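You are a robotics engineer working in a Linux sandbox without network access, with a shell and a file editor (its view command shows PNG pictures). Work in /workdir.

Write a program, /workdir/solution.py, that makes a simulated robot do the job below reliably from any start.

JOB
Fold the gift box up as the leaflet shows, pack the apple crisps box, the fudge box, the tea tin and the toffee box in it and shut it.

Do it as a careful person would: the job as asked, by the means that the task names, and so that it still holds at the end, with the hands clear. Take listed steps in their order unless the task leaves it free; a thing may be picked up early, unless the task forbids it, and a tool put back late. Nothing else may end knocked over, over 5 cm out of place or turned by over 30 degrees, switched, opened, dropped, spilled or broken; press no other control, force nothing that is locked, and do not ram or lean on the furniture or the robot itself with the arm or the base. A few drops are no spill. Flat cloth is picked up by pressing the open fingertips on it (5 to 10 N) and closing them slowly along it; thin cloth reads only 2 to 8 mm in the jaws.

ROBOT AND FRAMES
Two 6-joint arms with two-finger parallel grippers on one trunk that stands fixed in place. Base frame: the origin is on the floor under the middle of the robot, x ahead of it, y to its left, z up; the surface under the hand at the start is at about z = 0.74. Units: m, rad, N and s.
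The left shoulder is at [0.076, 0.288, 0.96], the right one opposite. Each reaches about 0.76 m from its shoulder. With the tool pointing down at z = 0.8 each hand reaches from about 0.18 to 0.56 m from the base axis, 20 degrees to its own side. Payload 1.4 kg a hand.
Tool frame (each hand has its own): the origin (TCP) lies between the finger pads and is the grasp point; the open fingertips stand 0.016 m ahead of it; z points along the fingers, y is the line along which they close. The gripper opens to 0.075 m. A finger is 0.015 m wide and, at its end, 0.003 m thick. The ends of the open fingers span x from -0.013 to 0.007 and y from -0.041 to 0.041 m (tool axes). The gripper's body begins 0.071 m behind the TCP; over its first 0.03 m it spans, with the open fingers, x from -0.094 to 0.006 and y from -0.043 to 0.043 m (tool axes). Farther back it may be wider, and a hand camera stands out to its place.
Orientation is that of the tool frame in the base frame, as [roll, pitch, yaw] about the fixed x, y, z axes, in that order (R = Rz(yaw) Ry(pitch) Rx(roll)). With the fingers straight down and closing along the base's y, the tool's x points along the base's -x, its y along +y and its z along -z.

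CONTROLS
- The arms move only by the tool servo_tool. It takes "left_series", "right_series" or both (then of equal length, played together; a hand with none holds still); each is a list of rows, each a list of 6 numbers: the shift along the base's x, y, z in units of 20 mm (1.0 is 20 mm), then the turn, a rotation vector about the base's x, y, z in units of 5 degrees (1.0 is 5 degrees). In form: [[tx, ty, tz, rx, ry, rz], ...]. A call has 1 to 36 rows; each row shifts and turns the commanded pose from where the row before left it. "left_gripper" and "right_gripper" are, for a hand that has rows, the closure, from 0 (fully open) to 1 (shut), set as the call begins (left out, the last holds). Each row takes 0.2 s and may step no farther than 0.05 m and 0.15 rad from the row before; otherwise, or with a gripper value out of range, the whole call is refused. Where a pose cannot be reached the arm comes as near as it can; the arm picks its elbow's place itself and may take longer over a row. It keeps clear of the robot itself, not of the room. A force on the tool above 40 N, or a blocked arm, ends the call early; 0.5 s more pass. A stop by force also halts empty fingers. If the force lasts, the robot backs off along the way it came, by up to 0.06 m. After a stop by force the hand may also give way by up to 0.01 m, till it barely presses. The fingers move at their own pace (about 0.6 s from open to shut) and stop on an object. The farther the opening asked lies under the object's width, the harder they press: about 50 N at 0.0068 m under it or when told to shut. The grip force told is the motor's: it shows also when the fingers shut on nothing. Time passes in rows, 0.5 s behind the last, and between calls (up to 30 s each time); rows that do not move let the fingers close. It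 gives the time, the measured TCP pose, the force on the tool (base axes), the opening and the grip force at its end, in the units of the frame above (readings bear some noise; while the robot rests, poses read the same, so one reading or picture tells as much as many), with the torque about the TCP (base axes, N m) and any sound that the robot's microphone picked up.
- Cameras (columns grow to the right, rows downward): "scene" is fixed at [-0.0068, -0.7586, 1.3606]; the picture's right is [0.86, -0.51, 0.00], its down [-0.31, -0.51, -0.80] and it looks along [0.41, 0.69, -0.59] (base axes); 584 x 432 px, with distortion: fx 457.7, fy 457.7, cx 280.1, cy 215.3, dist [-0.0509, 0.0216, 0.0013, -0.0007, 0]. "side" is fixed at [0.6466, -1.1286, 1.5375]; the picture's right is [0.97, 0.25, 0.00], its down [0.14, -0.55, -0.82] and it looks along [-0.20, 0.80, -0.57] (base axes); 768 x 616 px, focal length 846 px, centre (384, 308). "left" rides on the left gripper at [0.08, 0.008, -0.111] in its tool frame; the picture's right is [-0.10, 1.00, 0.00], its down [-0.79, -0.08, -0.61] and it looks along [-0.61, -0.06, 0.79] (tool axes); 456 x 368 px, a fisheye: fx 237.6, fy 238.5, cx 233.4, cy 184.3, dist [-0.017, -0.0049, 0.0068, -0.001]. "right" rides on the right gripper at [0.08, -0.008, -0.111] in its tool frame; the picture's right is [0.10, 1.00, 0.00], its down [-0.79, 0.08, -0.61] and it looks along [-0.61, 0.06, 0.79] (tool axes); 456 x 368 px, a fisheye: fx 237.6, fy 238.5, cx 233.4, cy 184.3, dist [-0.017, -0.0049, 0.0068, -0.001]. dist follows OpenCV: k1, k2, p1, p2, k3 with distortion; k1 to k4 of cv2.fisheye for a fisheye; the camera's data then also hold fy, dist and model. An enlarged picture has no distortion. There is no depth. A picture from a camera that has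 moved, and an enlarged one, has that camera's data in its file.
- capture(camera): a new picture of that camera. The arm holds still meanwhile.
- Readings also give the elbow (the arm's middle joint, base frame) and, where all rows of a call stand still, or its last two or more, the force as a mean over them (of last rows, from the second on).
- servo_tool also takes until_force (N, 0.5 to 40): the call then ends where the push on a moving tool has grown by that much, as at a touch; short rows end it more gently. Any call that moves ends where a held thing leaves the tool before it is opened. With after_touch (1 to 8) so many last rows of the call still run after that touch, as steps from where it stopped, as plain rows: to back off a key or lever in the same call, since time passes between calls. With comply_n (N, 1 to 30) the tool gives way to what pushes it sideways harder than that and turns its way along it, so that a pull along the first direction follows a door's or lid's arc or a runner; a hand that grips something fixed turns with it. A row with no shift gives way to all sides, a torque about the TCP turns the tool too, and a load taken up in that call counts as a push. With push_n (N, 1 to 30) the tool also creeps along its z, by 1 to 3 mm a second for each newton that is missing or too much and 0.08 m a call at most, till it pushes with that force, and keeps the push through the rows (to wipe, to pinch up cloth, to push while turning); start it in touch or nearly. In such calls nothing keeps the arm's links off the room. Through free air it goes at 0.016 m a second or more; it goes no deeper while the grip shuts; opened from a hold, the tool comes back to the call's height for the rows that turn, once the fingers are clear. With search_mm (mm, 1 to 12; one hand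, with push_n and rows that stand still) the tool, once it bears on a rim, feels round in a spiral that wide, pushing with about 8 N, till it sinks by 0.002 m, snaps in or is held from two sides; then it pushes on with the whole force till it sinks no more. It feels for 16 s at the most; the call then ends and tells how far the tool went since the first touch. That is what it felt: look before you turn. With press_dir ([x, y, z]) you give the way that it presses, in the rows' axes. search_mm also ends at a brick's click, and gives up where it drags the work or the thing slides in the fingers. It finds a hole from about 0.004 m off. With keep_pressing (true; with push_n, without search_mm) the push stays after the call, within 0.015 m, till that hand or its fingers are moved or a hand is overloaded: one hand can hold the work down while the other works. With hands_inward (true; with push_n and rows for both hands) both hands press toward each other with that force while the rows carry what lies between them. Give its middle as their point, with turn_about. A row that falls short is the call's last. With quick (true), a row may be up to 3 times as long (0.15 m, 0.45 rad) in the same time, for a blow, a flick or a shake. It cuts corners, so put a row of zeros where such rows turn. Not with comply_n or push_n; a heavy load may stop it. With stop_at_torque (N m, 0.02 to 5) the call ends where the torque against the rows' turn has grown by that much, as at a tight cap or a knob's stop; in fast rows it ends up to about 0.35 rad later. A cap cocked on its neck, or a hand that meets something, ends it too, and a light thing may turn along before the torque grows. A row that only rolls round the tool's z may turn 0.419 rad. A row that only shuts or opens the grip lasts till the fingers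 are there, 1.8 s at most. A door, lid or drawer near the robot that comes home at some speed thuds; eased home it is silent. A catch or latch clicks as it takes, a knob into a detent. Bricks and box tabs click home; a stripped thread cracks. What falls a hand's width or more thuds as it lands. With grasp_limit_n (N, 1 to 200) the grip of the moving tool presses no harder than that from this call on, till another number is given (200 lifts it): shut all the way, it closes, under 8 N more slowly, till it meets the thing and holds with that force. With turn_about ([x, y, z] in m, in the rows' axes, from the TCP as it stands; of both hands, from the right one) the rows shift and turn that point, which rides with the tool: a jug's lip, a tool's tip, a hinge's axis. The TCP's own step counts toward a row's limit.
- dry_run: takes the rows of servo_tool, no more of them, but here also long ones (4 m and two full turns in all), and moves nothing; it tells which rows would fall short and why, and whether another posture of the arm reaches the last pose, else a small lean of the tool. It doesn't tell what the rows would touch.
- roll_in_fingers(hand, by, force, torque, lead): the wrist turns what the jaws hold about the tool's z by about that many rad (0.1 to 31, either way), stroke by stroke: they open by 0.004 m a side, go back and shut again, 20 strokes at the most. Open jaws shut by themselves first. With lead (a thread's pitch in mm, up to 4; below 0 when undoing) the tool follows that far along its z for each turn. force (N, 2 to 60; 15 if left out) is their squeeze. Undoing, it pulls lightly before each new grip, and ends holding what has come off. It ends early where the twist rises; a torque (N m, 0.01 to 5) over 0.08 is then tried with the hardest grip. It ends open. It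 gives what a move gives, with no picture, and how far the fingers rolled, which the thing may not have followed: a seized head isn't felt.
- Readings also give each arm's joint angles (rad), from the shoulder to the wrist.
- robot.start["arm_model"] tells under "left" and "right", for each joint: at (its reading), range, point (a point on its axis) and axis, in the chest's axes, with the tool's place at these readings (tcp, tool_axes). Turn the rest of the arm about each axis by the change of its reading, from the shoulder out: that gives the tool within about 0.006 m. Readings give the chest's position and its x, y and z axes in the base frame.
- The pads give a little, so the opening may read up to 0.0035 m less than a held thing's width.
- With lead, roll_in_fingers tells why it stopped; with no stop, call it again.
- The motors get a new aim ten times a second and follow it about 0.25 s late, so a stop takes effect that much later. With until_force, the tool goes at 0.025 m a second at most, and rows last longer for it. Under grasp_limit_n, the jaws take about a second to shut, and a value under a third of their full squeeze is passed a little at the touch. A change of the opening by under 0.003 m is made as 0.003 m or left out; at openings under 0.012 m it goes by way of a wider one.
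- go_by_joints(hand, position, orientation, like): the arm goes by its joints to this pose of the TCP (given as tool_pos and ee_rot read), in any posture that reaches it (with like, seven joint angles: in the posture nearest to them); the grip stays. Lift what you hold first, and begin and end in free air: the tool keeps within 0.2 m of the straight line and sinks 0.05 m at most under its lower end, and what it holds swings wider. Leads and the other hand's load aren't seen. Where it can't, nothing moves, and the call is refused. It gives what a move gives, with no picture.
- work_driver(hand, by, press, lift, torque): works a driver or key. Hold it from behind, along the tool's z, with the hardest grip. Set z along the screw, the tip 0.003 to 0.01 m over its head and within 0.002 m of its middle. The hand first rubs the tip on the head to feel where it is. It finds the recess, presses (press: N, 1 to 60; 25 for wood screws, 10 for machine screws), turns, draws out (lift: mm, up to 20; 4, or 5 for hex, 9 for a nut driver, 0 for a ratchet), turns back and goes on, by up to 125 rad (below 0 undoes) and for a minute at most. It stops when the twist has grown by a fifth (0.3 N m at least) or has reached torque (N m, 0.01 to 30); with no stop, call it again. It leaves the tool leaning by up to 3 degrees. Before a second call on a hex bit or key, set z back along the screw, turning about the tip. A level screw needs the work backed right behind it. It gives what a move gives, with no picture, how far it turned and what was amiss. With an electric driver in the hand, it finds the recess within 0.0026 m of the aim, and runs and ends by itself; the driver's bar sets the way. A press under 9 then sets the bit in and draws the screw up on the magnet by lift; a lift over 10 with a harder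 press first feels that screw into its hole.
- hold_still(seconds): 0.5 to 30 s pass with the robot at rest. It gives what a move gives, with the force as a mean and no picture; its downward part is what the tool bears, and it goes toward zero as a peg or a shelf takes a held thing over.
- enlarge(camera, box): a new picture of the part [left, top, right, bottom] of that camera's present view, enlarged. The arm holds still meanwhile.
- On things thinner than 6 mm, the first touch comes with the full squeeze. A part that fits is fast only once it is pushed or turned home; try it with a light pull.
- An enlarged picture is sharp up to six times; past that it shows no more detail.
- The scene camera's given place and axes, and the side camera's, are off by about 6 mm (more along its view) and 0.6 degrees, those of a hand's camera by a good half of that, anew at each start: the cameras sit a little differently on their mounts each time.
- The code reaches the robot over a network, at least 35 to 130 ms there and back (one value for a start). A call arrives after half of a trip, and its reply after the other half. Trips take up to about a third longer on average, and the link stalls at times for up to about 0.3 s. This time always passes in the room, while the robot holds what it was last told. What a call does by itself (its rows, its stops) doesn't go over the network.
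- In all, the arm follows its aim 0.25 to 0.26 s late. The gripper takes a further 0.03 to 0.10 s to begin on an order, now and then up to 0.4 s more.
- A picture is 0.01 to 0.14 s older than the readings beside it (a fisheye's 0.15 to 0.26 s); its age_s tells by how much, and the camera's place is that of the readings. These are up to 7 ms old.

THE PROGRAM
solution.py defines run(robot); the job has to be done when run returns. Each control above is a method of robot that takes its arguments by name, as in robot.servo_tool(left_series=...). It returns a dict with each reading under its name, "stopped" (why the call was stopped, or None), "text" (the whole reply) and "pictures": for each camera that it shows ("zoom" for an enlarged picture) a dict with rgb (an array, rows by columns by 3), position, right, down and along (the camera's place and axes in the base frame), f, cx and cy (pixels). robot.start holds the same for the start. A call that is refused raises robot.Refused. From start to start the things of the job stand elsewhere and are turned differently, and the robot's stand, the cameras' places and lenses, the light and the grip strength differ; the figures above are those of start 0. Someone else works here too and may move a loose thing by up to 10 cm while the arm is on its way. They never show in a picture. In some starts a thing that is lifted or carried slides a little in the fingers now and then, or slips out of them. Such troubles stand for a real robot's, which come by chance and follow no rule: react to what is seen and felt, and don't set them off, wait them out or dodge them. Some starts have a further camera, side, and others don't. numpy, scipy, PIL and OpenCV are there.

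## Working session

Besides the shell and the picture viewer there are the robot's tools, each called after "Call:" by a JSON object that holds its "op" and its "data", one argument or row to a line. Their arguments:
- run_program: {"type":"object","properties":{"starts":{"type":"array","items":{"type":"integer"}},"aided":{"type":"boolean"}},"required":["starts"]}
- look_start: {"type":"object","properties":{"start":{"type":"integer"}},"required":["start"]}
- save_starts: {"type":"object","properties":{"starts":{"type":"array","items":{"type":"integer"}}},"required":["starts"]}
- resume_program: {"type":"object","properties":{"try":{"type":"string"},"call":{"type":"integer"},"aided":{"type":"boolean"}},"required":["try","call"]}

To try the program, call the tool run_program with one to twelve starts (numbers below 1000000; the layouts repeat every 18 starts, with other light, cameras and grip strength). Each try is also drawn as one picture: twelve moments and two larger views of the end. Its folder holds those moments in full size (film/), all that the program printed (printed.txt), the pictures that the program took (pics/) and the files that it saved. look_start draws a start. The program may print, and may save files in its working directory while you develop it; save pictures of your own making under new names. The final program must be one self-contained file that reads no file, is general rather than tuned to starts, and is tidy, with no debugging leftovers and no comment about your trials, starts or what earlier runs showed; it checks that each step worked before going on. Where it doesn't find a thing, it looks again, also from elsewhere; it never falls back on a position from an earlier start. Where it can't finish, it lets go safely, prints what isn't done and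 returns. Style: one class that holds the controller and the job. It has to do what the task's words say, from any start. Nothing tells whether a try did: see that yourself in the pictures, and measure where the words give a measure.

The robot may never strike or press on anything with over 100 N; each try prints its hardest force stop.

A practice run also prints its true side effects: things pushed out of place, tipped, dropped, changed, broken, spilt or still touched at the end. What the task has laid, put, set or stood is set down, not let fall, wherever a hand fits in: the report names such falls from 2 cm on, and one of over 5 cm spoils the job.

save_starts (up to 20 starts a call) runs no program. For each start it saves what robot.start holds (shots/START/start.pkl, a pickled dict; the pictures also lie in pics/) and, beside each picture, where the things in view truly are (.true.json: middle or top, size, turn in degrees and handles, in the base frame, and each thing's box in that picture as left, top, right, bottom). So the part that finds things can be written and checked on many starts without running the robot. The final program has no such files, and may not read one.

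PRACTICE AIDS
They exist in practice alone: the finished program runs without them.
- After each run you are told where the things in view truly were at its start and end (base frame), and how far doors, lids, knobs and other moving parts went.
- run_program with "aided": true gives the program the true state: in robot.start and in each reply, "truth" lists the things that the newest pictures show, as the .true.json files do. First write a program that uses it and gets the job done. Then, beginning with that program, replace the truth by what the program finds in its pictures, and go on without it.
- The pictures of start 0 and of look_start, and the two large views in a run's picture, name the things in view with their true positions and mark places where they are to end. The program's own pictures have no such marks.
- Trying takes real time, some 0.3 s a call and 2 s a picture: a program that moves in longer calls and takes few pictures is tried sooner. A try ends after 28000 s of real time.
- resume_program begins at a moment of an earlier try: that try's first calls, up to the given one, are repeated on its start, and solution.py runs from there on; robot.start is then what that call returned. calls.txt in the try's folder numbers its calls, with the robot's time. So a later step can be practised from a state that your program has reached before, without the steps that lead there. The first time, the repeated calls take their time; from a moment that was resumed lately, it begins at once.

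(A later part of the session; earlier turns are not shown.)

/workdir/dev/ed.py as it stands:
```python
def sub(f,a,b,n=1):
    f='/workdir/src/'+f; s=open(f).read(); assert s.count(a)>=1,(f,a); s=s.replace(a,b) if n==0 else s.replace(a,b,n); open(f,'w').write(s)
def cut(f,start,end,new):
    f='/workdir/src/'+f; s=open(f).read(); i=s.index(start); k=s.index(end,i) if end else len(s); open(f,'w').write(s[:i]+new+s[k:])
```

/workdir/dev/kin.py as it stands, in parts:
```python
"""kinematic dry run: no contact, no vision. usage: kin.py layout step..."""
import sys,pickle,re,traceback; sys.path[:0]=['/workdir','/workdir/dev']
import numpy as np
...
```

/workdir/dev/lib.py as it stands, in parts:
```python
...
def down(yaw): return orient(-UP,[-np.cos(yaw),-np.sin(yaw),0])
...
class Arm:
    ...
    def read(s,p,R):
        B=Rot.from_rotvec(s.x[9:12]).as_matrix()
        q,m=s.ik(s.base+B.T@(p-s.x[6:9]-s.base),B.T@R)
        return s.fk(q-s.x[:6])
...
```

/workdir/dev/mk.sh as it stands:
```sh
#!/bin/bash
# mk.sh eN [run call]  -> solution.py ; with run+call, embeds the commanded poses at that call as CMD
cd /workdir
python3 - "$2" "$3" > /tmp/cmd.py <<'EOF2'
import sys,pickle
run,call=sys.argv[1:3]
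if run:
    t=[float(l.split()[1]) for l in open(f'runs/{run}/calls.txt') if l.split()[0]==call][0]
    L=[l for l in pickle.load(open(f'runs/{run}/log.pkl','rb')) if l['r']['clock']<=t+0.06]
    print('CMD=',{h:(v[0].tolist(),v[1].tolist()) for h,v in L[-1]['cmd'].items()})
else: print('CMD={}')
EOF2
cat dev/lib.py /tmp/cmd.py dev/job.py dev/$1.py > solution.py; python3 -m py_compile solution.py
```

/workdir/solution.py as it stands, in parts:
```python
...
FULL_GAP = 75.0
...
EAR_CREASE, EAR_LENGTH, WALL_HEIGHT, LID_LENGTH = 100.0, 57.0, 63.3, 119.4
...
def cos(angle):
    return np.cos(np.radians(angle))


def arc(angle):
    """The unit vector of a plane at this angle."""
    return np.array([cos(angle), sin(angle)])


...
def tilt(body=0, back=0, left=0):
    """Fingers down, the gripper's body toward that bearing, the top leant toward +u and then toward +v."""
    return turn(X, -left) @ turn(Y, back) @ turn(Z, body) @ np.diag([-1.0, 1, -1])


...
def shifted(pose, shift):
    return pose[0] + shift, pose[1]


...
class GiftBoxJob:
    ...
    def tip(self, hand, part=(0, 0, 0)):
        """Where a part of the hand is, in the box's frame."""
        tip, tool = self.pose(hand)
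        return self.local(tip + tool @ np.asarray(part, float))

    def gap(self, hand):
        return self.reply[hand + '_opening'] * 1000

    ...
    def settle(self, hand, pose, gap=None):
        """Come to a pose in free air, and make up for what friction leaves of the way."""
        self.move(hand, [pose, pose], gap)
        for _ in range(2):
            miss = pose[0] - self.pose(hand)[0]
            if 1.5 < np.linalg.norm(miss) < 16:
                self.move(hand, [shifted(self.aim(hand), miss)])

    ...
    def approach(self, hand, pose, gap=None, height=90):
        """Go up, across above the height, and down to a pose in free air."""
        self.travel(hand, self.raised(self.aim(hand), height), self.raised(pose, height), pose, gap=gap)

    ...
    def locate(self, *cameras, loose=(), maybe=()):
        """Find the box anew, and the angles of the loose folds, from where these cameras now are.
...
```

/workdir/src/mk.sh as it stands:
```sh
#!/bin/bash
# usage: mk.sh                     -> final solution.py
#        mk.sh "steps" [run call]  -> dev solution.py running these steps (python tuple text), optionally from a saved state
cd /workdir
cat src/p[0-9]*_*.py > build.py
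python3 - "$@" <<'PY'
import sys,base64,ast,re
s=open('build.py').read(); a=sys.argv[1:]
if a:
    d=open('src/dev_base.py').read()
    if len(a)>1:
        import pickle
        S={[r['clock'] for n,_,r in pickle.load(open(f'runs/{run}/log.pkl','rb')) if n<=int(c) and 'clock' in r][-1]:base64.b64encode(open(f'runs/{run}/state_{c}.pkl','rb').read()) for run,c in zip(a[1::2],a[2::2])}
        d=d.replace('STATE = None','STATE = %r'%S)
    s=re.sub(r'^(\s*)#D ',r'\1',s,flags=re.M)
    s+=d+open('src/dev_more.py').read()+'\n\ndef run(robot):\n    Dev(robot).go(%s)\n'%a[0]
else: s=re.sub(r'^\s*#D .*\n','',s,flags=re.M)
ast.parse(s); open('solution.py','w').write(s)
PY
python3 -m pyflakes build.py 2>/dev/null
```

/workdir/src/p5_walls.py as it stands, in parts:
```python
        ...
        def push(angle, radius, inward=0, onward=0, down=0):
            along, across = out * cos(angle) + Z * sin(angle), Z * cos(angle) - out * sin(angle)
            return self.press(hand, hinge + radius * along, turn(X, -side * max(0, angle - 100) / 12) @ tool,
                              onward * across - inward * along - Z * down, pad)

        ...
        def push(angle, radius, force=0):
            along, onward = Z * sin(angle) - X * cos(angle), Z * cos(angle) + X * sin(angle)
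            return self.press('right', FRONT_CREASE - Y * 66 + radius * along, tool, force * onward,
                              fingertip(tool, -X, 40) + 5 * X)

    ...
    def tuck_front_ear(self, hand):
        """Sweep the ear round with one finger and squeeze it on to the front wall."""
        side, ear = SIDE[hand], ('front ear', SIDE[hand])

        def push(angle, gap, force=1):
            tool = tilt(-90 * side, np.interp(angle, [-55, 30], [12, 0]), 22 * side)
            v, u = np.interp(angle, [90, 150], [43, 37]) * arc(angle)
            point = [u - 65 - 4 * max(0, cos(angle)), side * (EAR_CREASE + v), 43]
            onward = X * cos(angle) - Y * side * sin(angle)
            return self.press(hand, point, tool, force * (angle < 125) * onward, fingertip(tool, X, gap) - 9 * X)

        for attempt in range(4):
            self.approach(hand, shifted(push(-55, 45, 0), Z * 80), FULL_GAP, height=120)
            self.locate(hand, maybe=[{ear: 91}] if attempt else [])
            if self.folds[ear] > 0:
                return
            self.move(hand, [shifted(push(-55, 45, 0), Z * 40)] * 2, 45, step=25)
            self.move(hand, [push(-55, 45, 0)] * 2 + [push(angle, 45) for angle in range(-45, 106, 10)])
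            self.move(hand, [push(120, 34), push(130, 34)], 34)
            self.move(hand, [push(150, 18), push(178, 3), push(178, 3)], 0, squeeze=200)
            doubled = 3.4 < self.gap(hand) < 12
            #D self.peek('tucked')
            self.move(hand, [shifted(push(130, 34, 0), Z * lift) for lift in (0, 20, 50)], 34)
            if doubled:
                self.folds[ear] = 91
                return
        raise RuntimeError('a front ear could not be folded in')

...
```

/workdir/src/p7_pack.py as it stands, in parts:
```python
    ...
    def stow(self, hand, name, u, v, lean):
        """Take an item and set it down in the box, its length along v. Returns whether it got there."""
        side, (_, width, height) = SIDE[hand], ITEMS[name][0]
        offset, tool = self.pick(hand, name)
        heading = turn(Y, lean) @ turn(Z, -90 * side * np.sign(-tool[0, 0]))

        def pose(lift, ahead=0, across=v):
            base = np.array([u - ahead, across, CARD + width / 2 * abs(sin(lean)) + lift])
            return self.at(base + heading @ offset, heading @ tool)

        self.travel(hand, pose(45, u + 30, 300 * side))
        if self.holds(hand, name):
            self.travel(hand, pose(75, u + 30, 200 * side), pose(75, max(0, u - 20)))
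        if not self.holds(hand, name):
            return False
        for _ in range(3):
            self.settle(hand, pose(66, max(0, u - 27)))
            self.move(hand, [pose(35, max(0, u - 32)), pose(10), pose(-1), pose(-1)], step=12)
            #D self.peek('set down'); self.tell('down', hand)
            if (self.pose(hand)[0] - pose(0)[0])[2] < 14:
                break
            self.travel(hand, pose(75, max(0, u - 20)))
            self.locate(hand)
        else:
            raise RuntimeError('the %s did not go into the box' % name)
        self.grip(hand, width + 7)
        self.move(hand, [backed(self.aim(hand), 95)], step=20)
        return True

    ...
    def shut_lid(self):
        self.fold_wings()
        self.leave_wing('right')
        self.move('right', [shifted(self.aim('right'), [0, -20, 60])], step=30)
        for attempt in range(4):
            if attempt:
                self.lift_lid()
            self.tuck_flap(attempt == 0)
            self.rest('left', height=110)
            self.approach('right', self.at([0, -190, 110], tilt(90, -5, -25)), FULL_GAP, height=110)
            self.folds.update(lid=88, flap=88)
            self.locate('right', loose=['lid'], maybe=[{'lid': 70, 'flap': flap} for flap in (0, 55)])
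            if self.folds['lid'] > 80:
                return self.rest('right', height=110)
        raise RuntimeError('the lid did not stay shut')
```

```bash
cd /workdir && python3 - <<'EOF'
import sys; sys.path[:0]=['/workdir/dev']
from ed import *
sub('p5_walls.py','''        def push(angle, gap, force=1):
            tool = tilt(-90 * side, np.interp(angle, [-55, 30], [12, 0]), 22 * side)
            v, u = np.interp(angle, [90, 150], [43, 37]) * arc(angle)
            point = [u - 65 - 4 * max(0, cos(angle)), side * (EAR_CREASE + v), 43]
''','''        def push(angle, gap, force=1):
            back = np.interp(angle, [-55, -10, 45, 85], [12, -16, -16, 0]) if low else np.interp(angle, [-55, 30], [12, 0])
            tool = tilt(-90 * side, back, 22 * side)
            v, u = np.interp(angle, [45, 90, 150], [43 + 4 * low, 43, 37]) * arc(angle)
            z = np.interp(angle, [45, 85], [43 - 13 * low, 43])
            point = [u - 65 - 4 * max(0, cos(angle)), side * (EAR_CREASE + v), z]
''')
sub('p5_walls.py','''        for attempt in range(4):
            self.approach(hand, shifted(push(-55, 45, 0), Z * 80), FULL_GAP, height=120)
            self.locate(hand, maybe=[{ear: 91}] if attempt else [])
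            if self.folds[ear] > 0:
                return
''','''        for low in False, True, False, True, False:
            self.approach(hand, shifted(push(-55, 45, 0), Z * 80), FULL_GAP, height=120)
            self.locate(hand)
''')
sub('p5_walls.py','''            doubled = 3.4 < self.gap(hand) < 12
''','''            doubled = (1.3 if abs(self.tip(hand)[1]) < 108.5 else 3.4) < self.gap(hand) < 12
''')
sub('p5_walls.py','''        """Sweep the ear round with one finger and squeeze it on to the front wall."""
''','''        """Sweep the ear round with one finger and squeeze it on to the front wall. If it jams, push lower down."""
''')
sub('p7_pack.py','''        for _ in range(3):
            self.settle(hand, pose(66, max(0, u - 27)))''','''        for slack in 14, 16, 22:
            self.settle(hand, pose(66, max(0, u - 27)))''')
sub('p7_pack.py','''[2] < 14:''','''[2] < slack:''')
EOF
grep -n "def tip" -A8 src/*.py; grep -n "def locate" -A40 src/*.py; bash src/mk.sh; python3 -c "import ast;ast.parse(open('/workdir/solution.py').read())"; wc solution.py; awk 'length>120' solution.py | head; cat ALL
```

```text
src/p1_arm.py:136:    def tip(self, hand, part=(0, 0, 0)):
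src/p1_arm.py-137-        """Where a part of the hand is, in the box's frame."""
src/p1_arm.py-138-        tip, tool = self.pose(hand)
src/p1_arm.py-139-        return self.local(tip + tool @ np.asarray(part, float))
src/p1_arm.py-140-
src/p1_arm.py-141-    def gap(self, hand):
src/p1_arm.py-142-        return self.reply[hand + '_opening'] * 1000
src/p1_arm.py-143-
src/p1_arm.py-144-    def rows(self, ways, step):
--
src/p5_walls.py:185:        def tipped(angle, force):
src/p5_walls.py-186-            onward = Z * cos(angle) - X * sin(angle)
src/p5_walls.py-187-            return self.loaded('left', self.hinged(held, FRONT_CREASE, -Y, angle), force * onward)
src/p5_walls.py-188-
src/p5_walls.py-189-        self.move('left', [tipped(angle, min(angle / 3, 3)) for angle in (*range(0, 61, 5), 60, 60)])
src/p5_walls.py-190-        #D self.peek('tipped'); self.tell('at', 'left')
src/p5_walls.py-191-        self.move('left', [tipped(angle, angle / 15 - 2) for angle in range(55, 29, -5)])
src/p5_walls.py-192-        self.unhold('right')
src/p5_walls.py-193-        self.move('left', [tipped(angle, -1) for angle in (*range(25, -1, -5), 0)])
--
src/p6_sides.py:22:        def tipped(angle):
src/p6_sides.py-23-            return self.loaded(holder, self.hinged(held, [0, -105 * side, 0], X * side, angle), -Z * 10,
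src/p6_sides.py-24-                               X * side * np.interp(angle, [0, 4, 7], [-0.8, 0, 0.14]))
src/p6_sides.py-25-
src/p6_sides.py-26-        def under(angle, force):
src/p6_sides.py-27-            point = SIDE_CREASE + 130.5 * arc(angle) + 2 * arc(angle - 90) - 20 * arc(36)
src/p6_sides.py-28-            return self.abreast(hand, point, 54, 28, force * arc(angle + 90))
src/p6_sides.py-29-
src/p6_sides.py-30-        self.approach(hand, self.abreast(hand, [215, 130], 20), FULL_GAP, height=110)
src/p3_survey.py:43:    def locate(self, *cameras, loose=(), maybe=()):
src/p3_survey.py-44-        """Find the box anew, and the angles of the loose folds, from where these cameras now are.
src/p3_survey.py-45-
src/p3_survey.py-46-        Other states that the folds may be in are tried as well."""
src/p3_survey.py-47-        def best(boxes):
src/p3_survey.py-48-            starts = [{**self.folds, **{key: self.folds.get(key, 0) + more for key in loose}}
src/p3_survey.py-49-                      for more in ((0, -14, 14, -28) if loose else (0,))] + [{**self.folds, **state} for state in maybe]
src/p3_survey.py-50-            return max((self.align(views, box, start, [10, 10, 4], [1, 0.003], loose)
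src/p3_survey.py-51-                        for box in boxes for start in starts), key=lambda trial: trial[3])
src/p3_survey.py-52-
src/p3_survey.py-53-        views = [self.look(camera) for camera in cameras]
src/p3_survey.py-54-        fit = best([self.box])
src/p3_survey.py-55-        if fit[3] < 85:
src/p3_survey.py-56-            views += [self.look(camera) for camera in ('scene', *SIDE) if camera not in cameras]
src/p3_survey.py-57-            fit = best([self.box, self.search(views, self.box[2] + np.arange(-30, 31, 3))])
src/p3_survey.py-58-            self.require(fit[3] > 70, 'the box was lost from view')
src/p3_survey.py-59-        #D self.report(views, fit, loose)
src/p3_survey.py-60-        self.box, self.folds = fit[:2]
src/p3_survey.py-61-
src/p3_survey.py-62-    def sight(self, name, views):
src/p3_survey.py-63-        """Note where an item shows best in these pictures. Returns the misfit."""
src/p3_survey.py-64-        place, misfit = min((self.spot(view, name) for view in views), key=lambda found: found[1])
src/p3_survey.py-65-        if misfit < 0.14:
src/p3_survey.py-66-            self.items[name] = place
src/p3_survey.py-67-        return misfit
src/p3_survey.py-68-
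src/p3_survey.py-69-    def scout(self, name):
src/p3_survey.py-70-        """Look for an item all over the table, from one place after another."""
src/p3_survey.py-71-        views = [self.look('scene')]
src/p3_survey.py-72-        for hand, side in SIDE.items():
src/p3_survey.py-73-            for x, y, body, back, left in ((330, 380, 0, 0, 0), (450, 380, 0, -30, 0), (360, 280, -75, -10, 25)):
src/p3_survey.py-74-                if self.sight(name, views) > 0.08:
src/p3_survey.py-75-                    pose = np.array([x, y * side, 230.0]), tilt(body * side, back, left * side)
src/p3_survey.py-76-                    self.approach(hand, pose, FULL_GAP)
src/p3_survey.py-77-                    views.append(self.look(hand))
src/p3_survey.py-78-            self.rest(hand)
src/p3_survey.py-79-        self.require(self.sight(name, views) < 0.14, 'the %s was not found' % name)
 1558  9904 82009 solution.py
            back = np.interp(angle, [-55, -10, 45, 85], [12, -16, -16, 0]) if low else np.interp(angle, [-55, 30], [12, 0])
'survey','clear_table','back_ears','back_wall','front_wall','front_ears','prepare_sides','roll_sides','pack_items','shut_lid'
```

```bash
cd /workdir && python3 - <<'EOF'
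import sys; sys.path[:0]=['/workdir/dev']
from ed import *
sub('p5_walls.py','''            back = np.interp(angle, [-55, -10, 45, 85], [12, -16, -16, 0]) if low else np.interp(angle, [-55, 30], [12, 0])
            tool = tilt(-90 * side, back, 22 * side)
''','''            leans = ([-55, -10, 45, 85], [12, -16, -16, 0]) if low else ([-55, 30], [12, 0])
            tool = tilt(-90 * side, np.interp(angle, *leans), 22 * side)
''')
EOF
bash src/mk.sh; python3 -c "import ast;ast.parse(open('/workdir/solution.py').read())"; awk 'length>120' solution.py | head; grep -c "#D\|peek" solution.py; tail -30 solution.py; timeout 100 python3 dev/kin.py 16 front_ears; mkdir -p bak/src102 && cp src/* bak/src102/
```

```text
0
                    tip, tool = self.pose(hand)
                    self.move(hand, [(tip * [1, 1, 0] + Z * 12, tool)], step=10)
                self.move(hand, [self.pose(hand)] * 3, min(self.gap(hand) + 20, FULL_GAP))
                self.move(hand, [self.raised(self.aim(hand), 150)])
            except self.robot.Refused as refusal:
                print('The %s hand could not be drawn back: %s' % (hand, refusal))

    def run(self):
        steps = [('find the blank and the items', self.survey),
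                 ('set the items aside', self.clear_table),
                 ('fold the back ears', self.back_ears),
                 ('fold the back wall', self.back_wall),
                 ('fold the front wall', self.front_wall),
                 ('fold the front ears', self.front_ears),
                 ('crease the side walls', self.prepare_sides),
                 ('roll and latch the side walls', self.roll_sides),
                 ('pack the items', self.pack_items),
                 ('shut the lid', self.shut_lid)]
        for index, (_, step) in enumerate(steps):
            try:
                step()
            except (RuntimeError, self.robot.Refused) as trouble:
                self.withdraw()
                print('Stopped: %s. Not done: %s.' % (trouble, ', '.join(what for what, _ in steps[index:])))
                return
        print('The box is folded, packed and shut.')


def run(robot):
    GiftBoxJob(robot).run()
#### start 16 [248.  49.  21.]
== front_ears 148 t=345 [408. -10. -10.]
```

Call:
{"op": "run_program", "data": {
  "starts": [20,21,22,23,24,25,26,27,28,29,30,31],
  "aided": false
}}

```text
start 20: the program ran to its end; ended at 1068 s after 607 calls; force stops 0; side effects: none; picture: runs/102_start20/film.png
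truly, at the start (base frame, m): gift box middle [0.318, -0.043, 0.741], turned -59.0 degrees; apple crisps box middle [0.395, 0.31, 0.755], turned 5.0 degrees; gift box inside top [0.322, -0.041, 0.743], turned -59.0 degrees; fudge box middle [0.599, 0.378, 0.753], turned 95.0 degrees; tea tin middle [0.624, -0.303, 0.756], turned -35.0 degrees; toffee box middle [0.53, -0.193, 0.752], turned 110.0 degrees; gift box left back ear middle [0.332, 0.113, 0.741], turned to 0.0 degrees (shut 90.0, open 0.0); gift box left outer wall middle [0.249, 0.073, 0.741], turned to 0.0 degrees (shut 90.0, open 0.0); gift box left wall top middle [0.231, 0.103, 0.741], turned to 0.0 degrees (shut 90.0, open 0.0); gift box left inner wall middle [0.214, 0.132, 0.741], turned to 0.0 degrees (shut 90.0, open 0.0); gift box left lid wing middle [0.418, 0.151, 0.741], turned to 0.0 degrees (shut 90.0, open 0.0); gift box back wall middle [0.398, 0.005, 0.741], turned to -0.0 degrees (shut 90.0, open 0.0); gift box lid middle [0.477, 0.051, 0.741], turned to -0.0 degrees (shut 90.0, open 0.0); gift box left front ear middle [0.174, 0.019, 0.741], turned to -0.0 degrees (shut 90.0, open 0.0); gift box front wall middle [0.239, -0.091, 0.741], turned to 0.0 degrees (shut 90.0, open 0.0); gift box tuck flap middle [0.552, 0.096, 0.741], turned to -0.0 degrees (shut 90.0, open 0.0)
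truly, at the end (base frame, m): gift box middle [0.437, 0.004, 0.741], turned -92.0 degrees; apple crisps box middle [0.474, 0.043, 0.758], turned -92.0 degrees; gift box inside top [0.441, 0.004, 0.743], turned -92.0 degrees; fudge box middle [0.474, -0.029, 0.756], turned -92.0 degrees; tea tin middle [0.419, -0.038, 0.759], turned 86.0 degrees; toffee box middle [0.422, 0.039, 0.755], turned 87.0 degrees; gift box right wall top middle [0.434, -0.096, 0.805], turned to 85.9 degrees (shut 90.0, open 0.0); gift box left wall top middle [0.44, 0.104, 0.804], turned to 93.5 degrees (shut 90.0, open 0.0); gift box right outer wall middle [0.434, -0.1, 0.773], turned to 89.6 degrees (shut 90.0, open 0.0); gift box right inner wall middle [0.434, -0.093, 0.774], turned to 93.5 degrees (shut 90.0, open 0.0); gift box right lid wing middle [0.435, -0.089, 0.779], turned to 89.0 degrees (shut 90.0, open 0.0); gift box left outer wall middle [0.441, 0.107, 0.773], turned to 89.6 degrees (shut 90.0, open 0.0); gift box left inner wall middle [0.44, 0.1, 0.773], turned to 85.8 degrees (shut 90.0, open 0.0); gift box left lid wing middle [0.44, 0.096, 0.779], turned to 89.0 degrees (shut 90.0, open 0.0); gift box left back ear middle [0.474, 0.103, 0.771], turned to 89.6 degrees (shut 90.0, open 0.0); gift box front wall middle [0.375, 0.006, 0.773], turned to 89.2 degrees (shut 90.0, open 0.0)
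truly, parts that move: gift box left back ear turns from 90 (shut) to 0 (open) degrees: 0 at the start, 0 to 172 on the way, 89.6 at the end; gift box left outer wall turns from 90 (shut) to 0 (open) degrees: 0 at the start, 0 to 90.4 on the way, 89.6 at the end; gift box left wall top turns from 90 (shut) to 0 (open) degrees: 0 at the start, 0 to 105.2 on the way, 93.5 at the end; gift box left inner wall turns from 90 (shut) to 0 (open) degrees: 0 at the start, -1.7 to 112.2 on the way, 85.8 at the end; gift box left lid wing turns from 90 (shut) to 0 (open) degrees: 0 at the start, -4.8 to 94.1 on the way, 89 at the end; gift box back wall turns from 90 (shut) to 0 (open) degrees: -0 at the start, -0.1 to 92.2 on the way, 91.2 at the end; gift box lid turns from 90 (shut) to 0 (open) degrees: -0 at the start, -2.8 to 91 on the way, 91 at the end; gift box left front ear turns from 90 (shut) to 0 (open) degrees: -0 at the start, -78.9 to 172 on the way, 89.5 at the end
The box is folded, packed and shut.

start 21: the program ran to its end; ended at 1397 s after 797 calls; force stops 0; side effects: none; picture: runs/102_start21/film.png
truly, at the start (base frame, m): gift box middle [0.404, -0.202, 0.741], turned -60.0 degrees; apple crisps box middle [0.638, 0.273, 0.755], turned -42.0 degrees; gift box inside top [0.408, -0.2, 0.743], turned -60.0 degrees; fudge box middle [0.512, 0.107, 0.753], turned 18.0 degrees; tea tin middle [0.645, -0.379, 0.756], turned 169.0 degrees; toffee box middle [0.626, -0.567, 0.752], turned 85.0 degrees; gift box left inner wall middle [0.301, -0.026, 0.741], turned to 0.0 degrees (shut 90.0, open 0.0); gift box left wall top middle [0.318, -0.056, 0.741], turned to 0.0 degrees (shut 90.0, open 0.0); gift box left outer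 wall middle [0.336, -0.086, 0.741], turned to 0.0 degrees (shut 90.0, open 0.0); gift box left back ear middle [0.419, -0.046, 0.741], turned to 0.0 degrees (shut 90.0, open 0.0); gift box front wall middle [0.324, -0.249, 0.741], turned to 0.0 degrees (shut 90.0, open 0.0); gift box left front ear middle [0.261, -0.138, 0.741], turned to -0.0 degrees (shut 90.0, open 0.0); gift box right front ear middle [0.389, -0.358, 0.741], turned to -0.0 degrees (shut 90.0, open 0.0); gift box left lid wing middle [0.506, -0.009, 0.741], turned to 0.0 degrees (shut 90.0, open 0.0); gift box right outer wall middle [0.472, -0.319, 0.741], turned to 0.0 degrees (shut 90.0, open 0.0); gift box right wall top middle [0.49, -0.349, 0.741], turned to 0.0 degrees (shut 90.0, open 0.0)
truly, at the end (base frame, m): gift box middle [0.446, 0.0, 0.741], turned -90.0 degrees; apple crisps box middle [0.481, 0.044, 0.758], turned -91.0 degrees; gift box inside top [0.45, 0.0, 0.743], turned -90.0 degrees; fudge box middle [0.482, -0.034, 0.756], turned -91.0 degrees; tea tin middle [0.427, -0.038, 0.759], turned -92.0 degrees; toffee box middle [0.427, 0.035, 0.755], turned 90.0 degrees; gift box right wall top middle [0.445, -0.1, 0.804], turned to 91.0 degrees (shut 90.0, open 0.0); gift box right front ear middle [0.411, -0.1, 0.772], turned to 89.5 degrees (shut 90.0, open 0.0); gift box left wall top middle [0.447, 0.1, 0.804], turned to 93.7 degrees (shut 90.0, open 0.0); gift box left front ear middle [0.412, 0.101, 0.772], turned to 89.5 degrees (shut 90.0, open 0.0); gift box right outer wall middle [0.445, -0.103, 0.773], turned to 89.6 degrees (shut 90.0, open 0.0); gift box right inner wall middle [0.445, -0.096, 0.773], turned to 88.4 degrees (shut 90.0, open 0.0); gift box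 right lid wing middle [0.445, -0.092, 0.779], turned to 89.0 degrees (shut 90.0, open 0.0); gift box left outer wall middle [0.447, 0.104, 0.773], turned to 89.6 degrees (shut 90.0, open 0.0); gift box left inner wall middle [0.447, 0.097, 0.773], turned to 85.7 degrees (shut 90.0, open 0.0); gift box left lid wing middle [0.447, 0.093, 0.779], turned to 89.0 degrees (shut 90.0, open 0.0)
truly, parts that move: gift box left inner wall turns from 90 (shut) to 0 (open) degrees: 0 at the start, -1.3 to 112.8 on the way, 85.7 at the end; gift box left wall top turns from 90 (shut) to 0 (open) degrees: 0 at the start, 0 to 99.2 on the way, 93.7 at the end; gift box left outer wall turns from 90 (shut) to 0 (open) degrees: 0 at the start, 0 to 90.4 on the way, 89.6 at the end; gift box left back ear turns from 90 (shut) to 0 (open) degrees: 0 at the start, 0 to 172 on the way, 89.6 at the end; gift box front wall turns from 90 (shut) to 0 (open) degrees: 0 at the start, 0 to 161.3 on the way, 89.2 at the end; gift box left front ear turns from 90 (shut) to 0 (open) degrees: -0 at the start, -78.4 to 172 on the way, 89.5 at the end; gift box right front ear turns from 90 (shut) to 0 (open) degrees: -0 at the start, -78.4 to 172 on the way, 89.5 at the end; gift box left lid wing turns from 90 (shut) to 0 (open) degrees: 0 at the start, -4.4 to 95.1 on the way, 89 at the end
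The box is folded, packed and shut.

start 22: the program ran to its end; ended at 1183 s after 653 calls; force stops 0; side effects: none; picture: runs/102_start22/film.png
truly, at the start (base frame, m): gift box middle [0.426, -0.054, 0.741], turned -56.0 degrees; apple crisps box middle [0.384, 0.227, 0.755], turned -172.0 degrees; gift box inside top [0.429, -0.051, 0.743], turned -56.0 degrees; fudge box middle [0.627, 0.295, 0.753], turned 179.0 degrees; tea tin middle [0.51, -0.407, 0.756], turned 159.0 degrees; toffee box middle [0.73, -0.201, 0.752], turned 44.0 degrees; gift box left inner wall middle [0.31, 0.115, 0.741], turned to 0.0 degrees (shut 90.0, open 0.0); gift box right front ear middle [0.422, -0.211, 0.741], turned to -0.0 degrees (shut 90.0, open 0.0); gift box left wall top middle [0.33, 0.086, 0.741], turned to 0.0 degrees (shut 90.0, open 0.0); gift box left back ear middle [0.429, 0.103, 0.741], turned to 0.0 degrees (shut 90.0, open 0.0); gift box right inner wall middle [0.541, -0.222, 0.741], turned to 0.0 degrees (shut 90.0, open 0.0); gift box left lid wing middle [0.513, 0.146, 0.741], turned to 0.0 degrees (shut 90.0, open 0.0)
truly, at the end (base frame, m): gift box middle [0.433, -0.003, 0.741], turned -92.0 degrees; apple crisps box middle [0.469, 0.04, 0.758], turned 90.0 degrees; gift box inside top [0.437, -0.004, 0.743], turned -92.0 degrees; fudge box middle [0.468, -0.044, 0.756], turned 85.0 degrees; tea tin middle [0.413, -0.043, 0.759], turned 87.0 degrees; toffee box middle [0.416, 0.031, 0.755], turned 87.0 degrees; gift box right wall top middle [0.431, -0.104, 0.805], turned to 88.6 degrees (shut 90.0, open 0.0); gift box left wall top middle [0.436, 0.097, 0.805], turned to 87.1 degrees (shut 90.0, open 0.0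); gift box right front ear middle [0.396, -0.103, 0.772], turned to 89.5 degrees (shut 90.0, open 0.0); gift box left front ear middle [0.401, 0.098, 0.772], turned to 89.5 degrees (shut 90.0, open 0.0); gift box right outer wall middle [0.43, -0.107, 0.773], turned to 89.6 degrees (shut 90.0, open 0.0); gift box left outer wall middle [0.436, 0.1, 0.773], turned to 89.6 degrees (shut 90.0, open 0.0); gift box right inner wall middle [0.431, -0.1, 0.774], turned to 90.8 degrees (shut 90.0, open 0.0); gift box right lid wing middle [0.431, -0.096, 0.779], turned to 89.0 degrees (shut 90.0, open 0.0); gift box left inner wall middle [0.436, 0.093, 0.774], turned to 92.3 degrees (shut 90.0, open 0.0); gift box left lid wing middle [0.436, 0.089, 0.779], turned to 89.0 degrees (shut 90.0, open 0.0)
truly, parts that move: gift box left inner wall turns from 90 (shut) to 0 (open) degrees: 0 at the start, -1.1 to 115 on the way, 92.3 at the end; gift box right front ear turns from 90 (shut) to 0 (open) degrees: -0 at the start, -78.9 to 172 on the way, 89.5 at the end; gift box left wall top turns from 90 (shut) to 0 (open) degrees: 0 at the start, 0 to 93.2 on the way, 87.1 at the end; gift box left back ear turns from 90 (shut) to 0 (open) degrees: 0 at the start, 0 to 172 on the way, 89.6 at the end; gift box right inner wall turns from 90 (shut) to 0 (open) degrees: 0 at the start, -1.4 to 110.4 on the way, 90.8 at the end; gift box left lid wing turns from 90 (shut) to 0 (open) degrees: 0 at the start, -4.8 to 94.1 on the way, 89 at the end; gift box left outer wall turns from 90 (shut) to 0 (open) degrees: 0 at the start, 0 to 90.4 on the way, 89.6 at the end; gift box left front ear turns from 90 (shut) to 0 (open) degrees: -0 at the start, -78.9 to 172 on the way, 89.5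 at the end
The box is folded, packed and shut.

start 23: the program ran to its end; ended at 1225 s after 665 calls; force stops 0; side effects: none; picture: runs/102_start23/film.png
truly, at the start (base frame, m): gift box middle [0.304, -0.066, 0.741], turned -119.0 degrees; apple crisps box middle [0.404, 0.214, 0.755], turned -54.0 degrees; gift box inside top [0.307, -0.068, 0.743], turned -119.0 degrees; fudge box middle [0.554, 0.044, 0.753], turned 81.0 degrees; tea tin middle [0.42, -0.559, 0.756], turned -13.0 degrees; toffee box middle [0.413, -0.341, 0.752], turned -100.0 degrees; gift box left front ear middle [0.286, 0.09, 0.741], turned to -0.0 degrees (shut 90.0, open 0.0); gift box right back ear middle [0.321, -0.222, 0.741], turned to 0.0 degrees (shut 90.0, open 0.0); gift box right lid wing middle [0.409, -0.258, 0.741], turned to 0.0 degrees (shut 90.0, open 0.0); gift box left outer wall middle [0.37, 0.052, 0.741], turned to 0.0 degrees (shut 90.0, open 0.0); gift box front wall middle [0.223, -0.021, 0.741], turned to 0.0 degrees (shut 90.0, open 0.0); gift box left wall top middle [0.387, 0.082, 0.741], turned to 0.0 degrees (shut 90.0, open 0.0); gift box left inner wall middle [0.404, 0.112, 0.741], turned to 0.0 degrees (shut 90.0, open 0.0); gift box right wall top middle [0.22, -0.214, 0.741], turned to 0.0 degrees (shut 90.0, open 0.0); gift box right inner wall middle [0.204, -0.244, 0.741], turned to 0.0 degrees (shut 90.0, open 0.0); gift box right outer wall middle [0.238, -0.184, 0.741], turned to 0.0 degrees (shut 90.0, open 0.0)
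truly, at the end (base frame, m): gift box middle [0.433, -0.003, 0.741], turned -90.0 degrees; apple crisps box middle [0.47, 0.038, 0.758], turned -90.0 degrees; gift box inside top [0.437, -0.003, 0.743], turned -90.0 degrees; fudge box middle [0.469, -0.036, 0.756], turned -89.0 degrees; tea tin middle [0.415, -0.046, 0.759], turned 87.0 degrees; toffee box middle [0.417, 0.032, 0.755], turned -91.0 degrees; gift box left wall top middle [0.434, 0.097, 0.804], turned to 93.3 degrees (shut 90.0, open 0.0); gift box right wall top middle [0.432, -0.103, 0.805], turned to 89.9 degrees (shut 90.0, open 0.0); gift box left front ear middle [0.399, 0.097, 0.772], turned to 89.5 degrees (shut 90.0, open 0.0); gift box left outer wall middle [0.434, 0.1, 0.773], turned to 89.6 degrees (shut 90.0, open 0.0); gift box right outer wall middle [0.432, -0.107, 0.773], turned to 89.6 degrees (shut 90.0, open 0.0); gift box left inner wall middle [0.434, 0.093, 0.773], turned to 86.1 degrees (shut 90.0, open 0.0); gift box left lid wing middle [0.434, 0.089, 0.779], turned to 89.0 degrees (shut 90.0, open 0.0); gift box right inner wall middle [0.432, -0.1, 0.774], turned to 89.5 degrees (shut 90.0, open 0.0); gift box right lid wing middle [0.432, -0.096, 0.779], turned to 89.0 degrees (shut 90.0, open 0.0); gift box left back ear middle [0.467, 0.097, 0.771], turned to 89.6 degrees (shut 90.0, open 0.0)
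truly, parts that move: gift box left front ear turns from 90 (shut) to 0 (open) degrees: -0 at the start, -78.7 to 172 on the way, 89.5 at the end; gift box right back ear turns from 90 (shut) to 0 (open) degrees: 0 at the start, 0 to 172 on the way, 89.6 at the end; gift box right lid wing turns from 90 (shut) to 0 (open) degrees: 0 at the start, -1.5 to 95.2 on the way, 89 at the end; gift box left outer wall turns from 90 (shut) to 0 (open) degrees: 0 at the start, 0 to 90.4 on the way, 89.6 at the end; gift box front wall turns from 90 (shut) to 0 (open) degrees: 0 at the start, 0 to 161.4 on the way, 89.2 at the end; gift box left wall top turns from 90 (shut) to 0 (open) degrees: 0 at the start, -0.1 to 110.9 on the way, 93.3 at the end; gift box left inner wall turns from 90 (shut) to 0 (open) degrees: 0 at the start, -1.2 to 110.3 on the way, 86.1 at the end; gift box right wall top turns from 90 (shut) to 0 (open) degrees: 0 at the start, 0 to 99 on the way, 89.9 at the end
The box is folded, packed and shut.

start 24: the program ran to its end; ended at 1211 s after 657 calls; force stops 0; side effects: none; picture: runs/102_start24/film.png
truly, at the start (base frame, m): gift box middle [0.388, -0.132, 0.741], turned -64.0 degrees; apple crisps box middle [0.586, 0.159, 0.755], turned 161.0 degrees; gift box inside top [0.392, -0.13, 0.743], turned -64.0 degrees; fudge box middle [0.328, 0.277, 0.753], turned -89.0 degrees; tea tin middle [0.637, -0.442, 0.756], turned -158.0 degrees; toffee box middle [0.356, -0.412, 0.752], turned -166.0 degrees; gift box left inner wall middle [0.299, 0.052, 0.741], turned to 0.0 degrees (shut 90.0, open 0.0); gift box left wall top middle [0.314, 0.021, 0.741], turned to 0.0 degrees (shut 90.0, open 0.0); gift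 box right front ear middle [0.361, -0.286, 0.741], turned to -0.0 degrees (shut 90.0, open 0.0); gift box left outer wall middle [0.329, -0.01, 0.741], turned to 0.0 degrees (shut 90.0, open 0.0); gift box front wall middle [0.305, -0.172, 0.741], turned to 0.0 degrees (shut 90.0, open 0.0); gift box left front ear middle [0.25, -0.057, 0.741], turned to -0.0 degrees (shut 90.0, open 0.0); gift box left back ear middle [0.415, 0.023, 0.741], turned to 0.0 degrees (shut 90.0, open 0.0); gift box right outer wall middle [0.447, -0.253, 0.741], turned to 0.0 degrees (shut 90.0, open 0.0); gift box right wall top middle [0.462, -0.284, 0.741], turned to 0.0 degrees (shut 90.0, open 0.0); gift box right inner wall middle [0.477, -0.315, 0.741], turned to 0.0 degrees (shut 90.0, open 0.0)
truly, at the end (base frame, m): gift box middle [0.442, 0.005, 0.741], turned -90.0 degrees; apple crisps box middle [0.479, 0.047, 0.758], turned -91.0 degrees; gift box inside top [0.446, 0.005, 0.743], turned -90.0 degrees; fudge box middle [0.479, -0.03, 0.756], turned 90.0 degrees; tea tin middle [0.423, -0.034, 0.759], turned -92.0 degrees; toffee box middle [0.426, 0.041, 0.755], turned -91.0 degrees; gift box right wall top middle [0.442, -0.095, 0.805], turned to 90.2 degrees (shut 90.0, open 0.0); gift box left wall top middle [0.443, 0.105, 0.804], turned to 93.5 degrees (shut 90.0, open 0.0); gift box left front ear middle [0.409, 0.105, 0.772], turned to 89.5 degrees (shut 90.0, open 0.0); gift box right outer wall middle [0.442, -0.099, 0.773], turned to 89.6 degrees (shut 90.0, open 0.0); gift box left outer wall middle [0.443, 0.108, 0.773], turned to 89.6 degrees (shut 90.0, open 0.0); gift box right inner wall middle [0.442, -0.092, 0.773], turned to 89.1 degrees (shut 90.0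, open 0.0); gift box right lid wing middle [0.442, -0.088, 0.779], turned to 89.0 degrees (shut 90.0, open 0.0); gift box left inner wall middle [0.443, 0.101, 0.773], turned to 85.9 degrees (shut 90.0, open 0.0); gift box left lid wing middle [0.443, 0.097, 0.779], turned to 89.0 degrees (shut 90.0, open 0.0); gift box right back ear middle [0.475, -0.096, 0.771], turned to 89.6 degrees (shut 90.0, open 0.0)
truly, parts that move: gift box left inner wall turns from 90 (shut) to 0 (open) degrees: 0 at the start, -1.7 to 112.6 on the way, 85.9 at the end; gift box left wall top turns from 90 (shut) to 0 (open) degrees: 0 at the start, 0 to 107.1 on the way, 93.5 at the end; gift box right front ear turns from 90 (shut) to 0 (open) degrees: -0 at the start, -78.9 to 172 on the way, 89.5 at the end; gift box left outer wall turns from 90 (shut) to 0 (open) degrees: 0 at the start, 0 to 90.5 on the way, 89.6 at the end; gift box front wall turns from 90 (shut) to 0 (open) degrees: 0 at the start, 0 to 161.5 on the way, 89.2 at the end; gift box left front ear turns from 90 (shut) to 0 (open) degrees: -0 at the start, -78.9 to 172 on the way, 89.5 at the end; gift box left back ear turns from 90 (shut) to 0 (open) degrees: 0 at the start, 0 to 172 on the way, 89.6 at the end; gift box right outer wall turns from 90 (shut) to 0 (open) degrees: 0 at the start, 0 to 90.4 on the way, 89.6 at the end
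The box is folded, packed and shut.

start 25: the program ran to its end; ended at 1025 s after 583 calls; force stops 0; side effects: none; picture: runs/102_start25/film.png
truly, at the start (base frame, m): gift box middle [0.268, 0.026, 0.741], turned -79.0 degrees; apple crisps box middle [0.315, 0.444, 0.755], turned -6.0 degrees; gift box inside top [0.272, 0.027, 0.743], turned -79.0 degrees; fudge box middle [0.404, 0.326, 0.753], turned 176.0 degrees; tea tin middle [0.305, -0.29, 0.756], turned -17.0 degrees; toffee box middle [0.45, -0.153, 0.752], turned 37.0 degrees; gift box left back ear middle [0.334, 0.168, 0.741], turned to 0.0 degrees (shut 90.0, open 0.0); gift box left lid wing middle [0.428, 0.174, 0.741], turned to 0.0 degrees (shut 90.0, open 0.0); gift box left outer wall middle [0.242, 0.158, 0.741], turned to 0.0 degrees (shut 90.0, open 0.0); gift box left wall top middle [0.235, 0.193, 0.741], turned to 0.0 degrees (shut 90.0, open 0.0); gift box left inner wall middle [0.229, 0.226, 0.741], turned to 0.0 degrees (shut 90.0, open 0.0); gift box right outer wall middle [0.293, -0.107, 0.741], turned to 0.0 degrees (shut 90.0, open 0.0); gift box back wall middle [0.359, 0.044, 0.741], turned to -0.0 degrees (shut 90.0, open 0.0); gift box right front ear middle [0.202, -0.117, 0.741], turned to -0.0 degrees (shut 90.0, open 0.0); gift box right wall top middle [0.3, -0.141, 0.741], turned to 0.0 degrees (shut 90.0, open 0.0); gift box lid middle [0.449, 0.061, 0.741], turned to -0.0 degrees (shut 90.0, open 0.0)
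truly, at the end (base frame, m): gift box middle [0.443, 0.003, 0.741], turned -90.0 degrees; apple crisps box middle [0.48, 0.049, 0.758], turned -89.0 degrees; gift box inside top [0.447, 0.003, 0.743], turned -90.0 degrees; fudge box middle [0.48, -0.03, 0.756], turned -91.0 degrees; tea tin middle [0.426, -0.041, 0.759], turned 91.0 degrees; toffee box middle [0.426, 0.036, 0.755], turned 88.0 degrees; gift box right wall top middle [0.443, -0.097, 0.804], turned to 91.0 degrees (shut 90.0, open 0.0); gift box right front ear middle [0.408, -0.097, 0.772], turned to 89.5 degrees (shut 90.0, open 0.0); gift box left wall top middle [0.444, 0.103, 0.805], turned to 86.6 degrees (shut 90.0, open 0.0); gift box left front ear middle [0.41, 0.103, 0.772], turned to 89.5 degrees (shut 90.0, open 0.0); gift box right outer wall middle [0.443, -0.101, 0.773], turned to 89.6 degrees (shut 90.0, open 0.0); gift box left outer wall middle [0.444, 0.106, 0.773], turned to 89.6 degrees (shut 90.0, open 0.0); gift box right inner wall middle [0.443, -0.094, 0.773], turned to 88.3 degrees (shut 90.0, open 0.0); gift box right lid wing middle [0.443, -0.09, 0.779], turned to 89.0 degrees (shut 90.0, open 0.0); gift box left inner wall middle [0.444, 0.099, 0.774], turned to 92.7 degrees (shut 90.0, open 0.0); gift box left lid wing middle [0.444, 0.095, 0.779], turned to 89.0 degrees (shut 90.0, open 0.0)
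truly, parts that move: gift box left back ear turns from 90 (shut) to 0 (open) degrees: 0 at the start, 0 to 172 on the way, 89.6 at the end; gift box left lid wing turns from 90 (shut) to 0 (open) degrees: 0 at the start, -4.7 to 93.2 on the way, 89 at the end; gift box left outer wall turns from 90 (shut) to 0 (open) degrees: 0 at the start, 0 to 90.1 on the way, 89.6 at the end; gift box left wall top turns from 90 (shut) to 0 (open) degrees: 0 at the start, 0 to 100 on the way, 86.6 at the end; gift box left inner wall turns from 90 (shut) to 0 (open) degrees: 0 at the start, -1.5 to 113 on the way, 92.7 at the end; gift box right outer wall turns from 90 (shut) to 0 (open) degrees: 0 at the start, 0 to 90.4 on the way, 89.6 at the end; gift box back wall turns from 90 (shut) to 0 (open) degrees: -0 at the start, -0.1 to 92.2 on the way, 91.2 at the end; gift box right front ear turns from 90 (shut) to 0 (open) degrees: -0 at the start, -78.8 to 172 on the way, 89.5 at the end
The box is folded, packed and shut.

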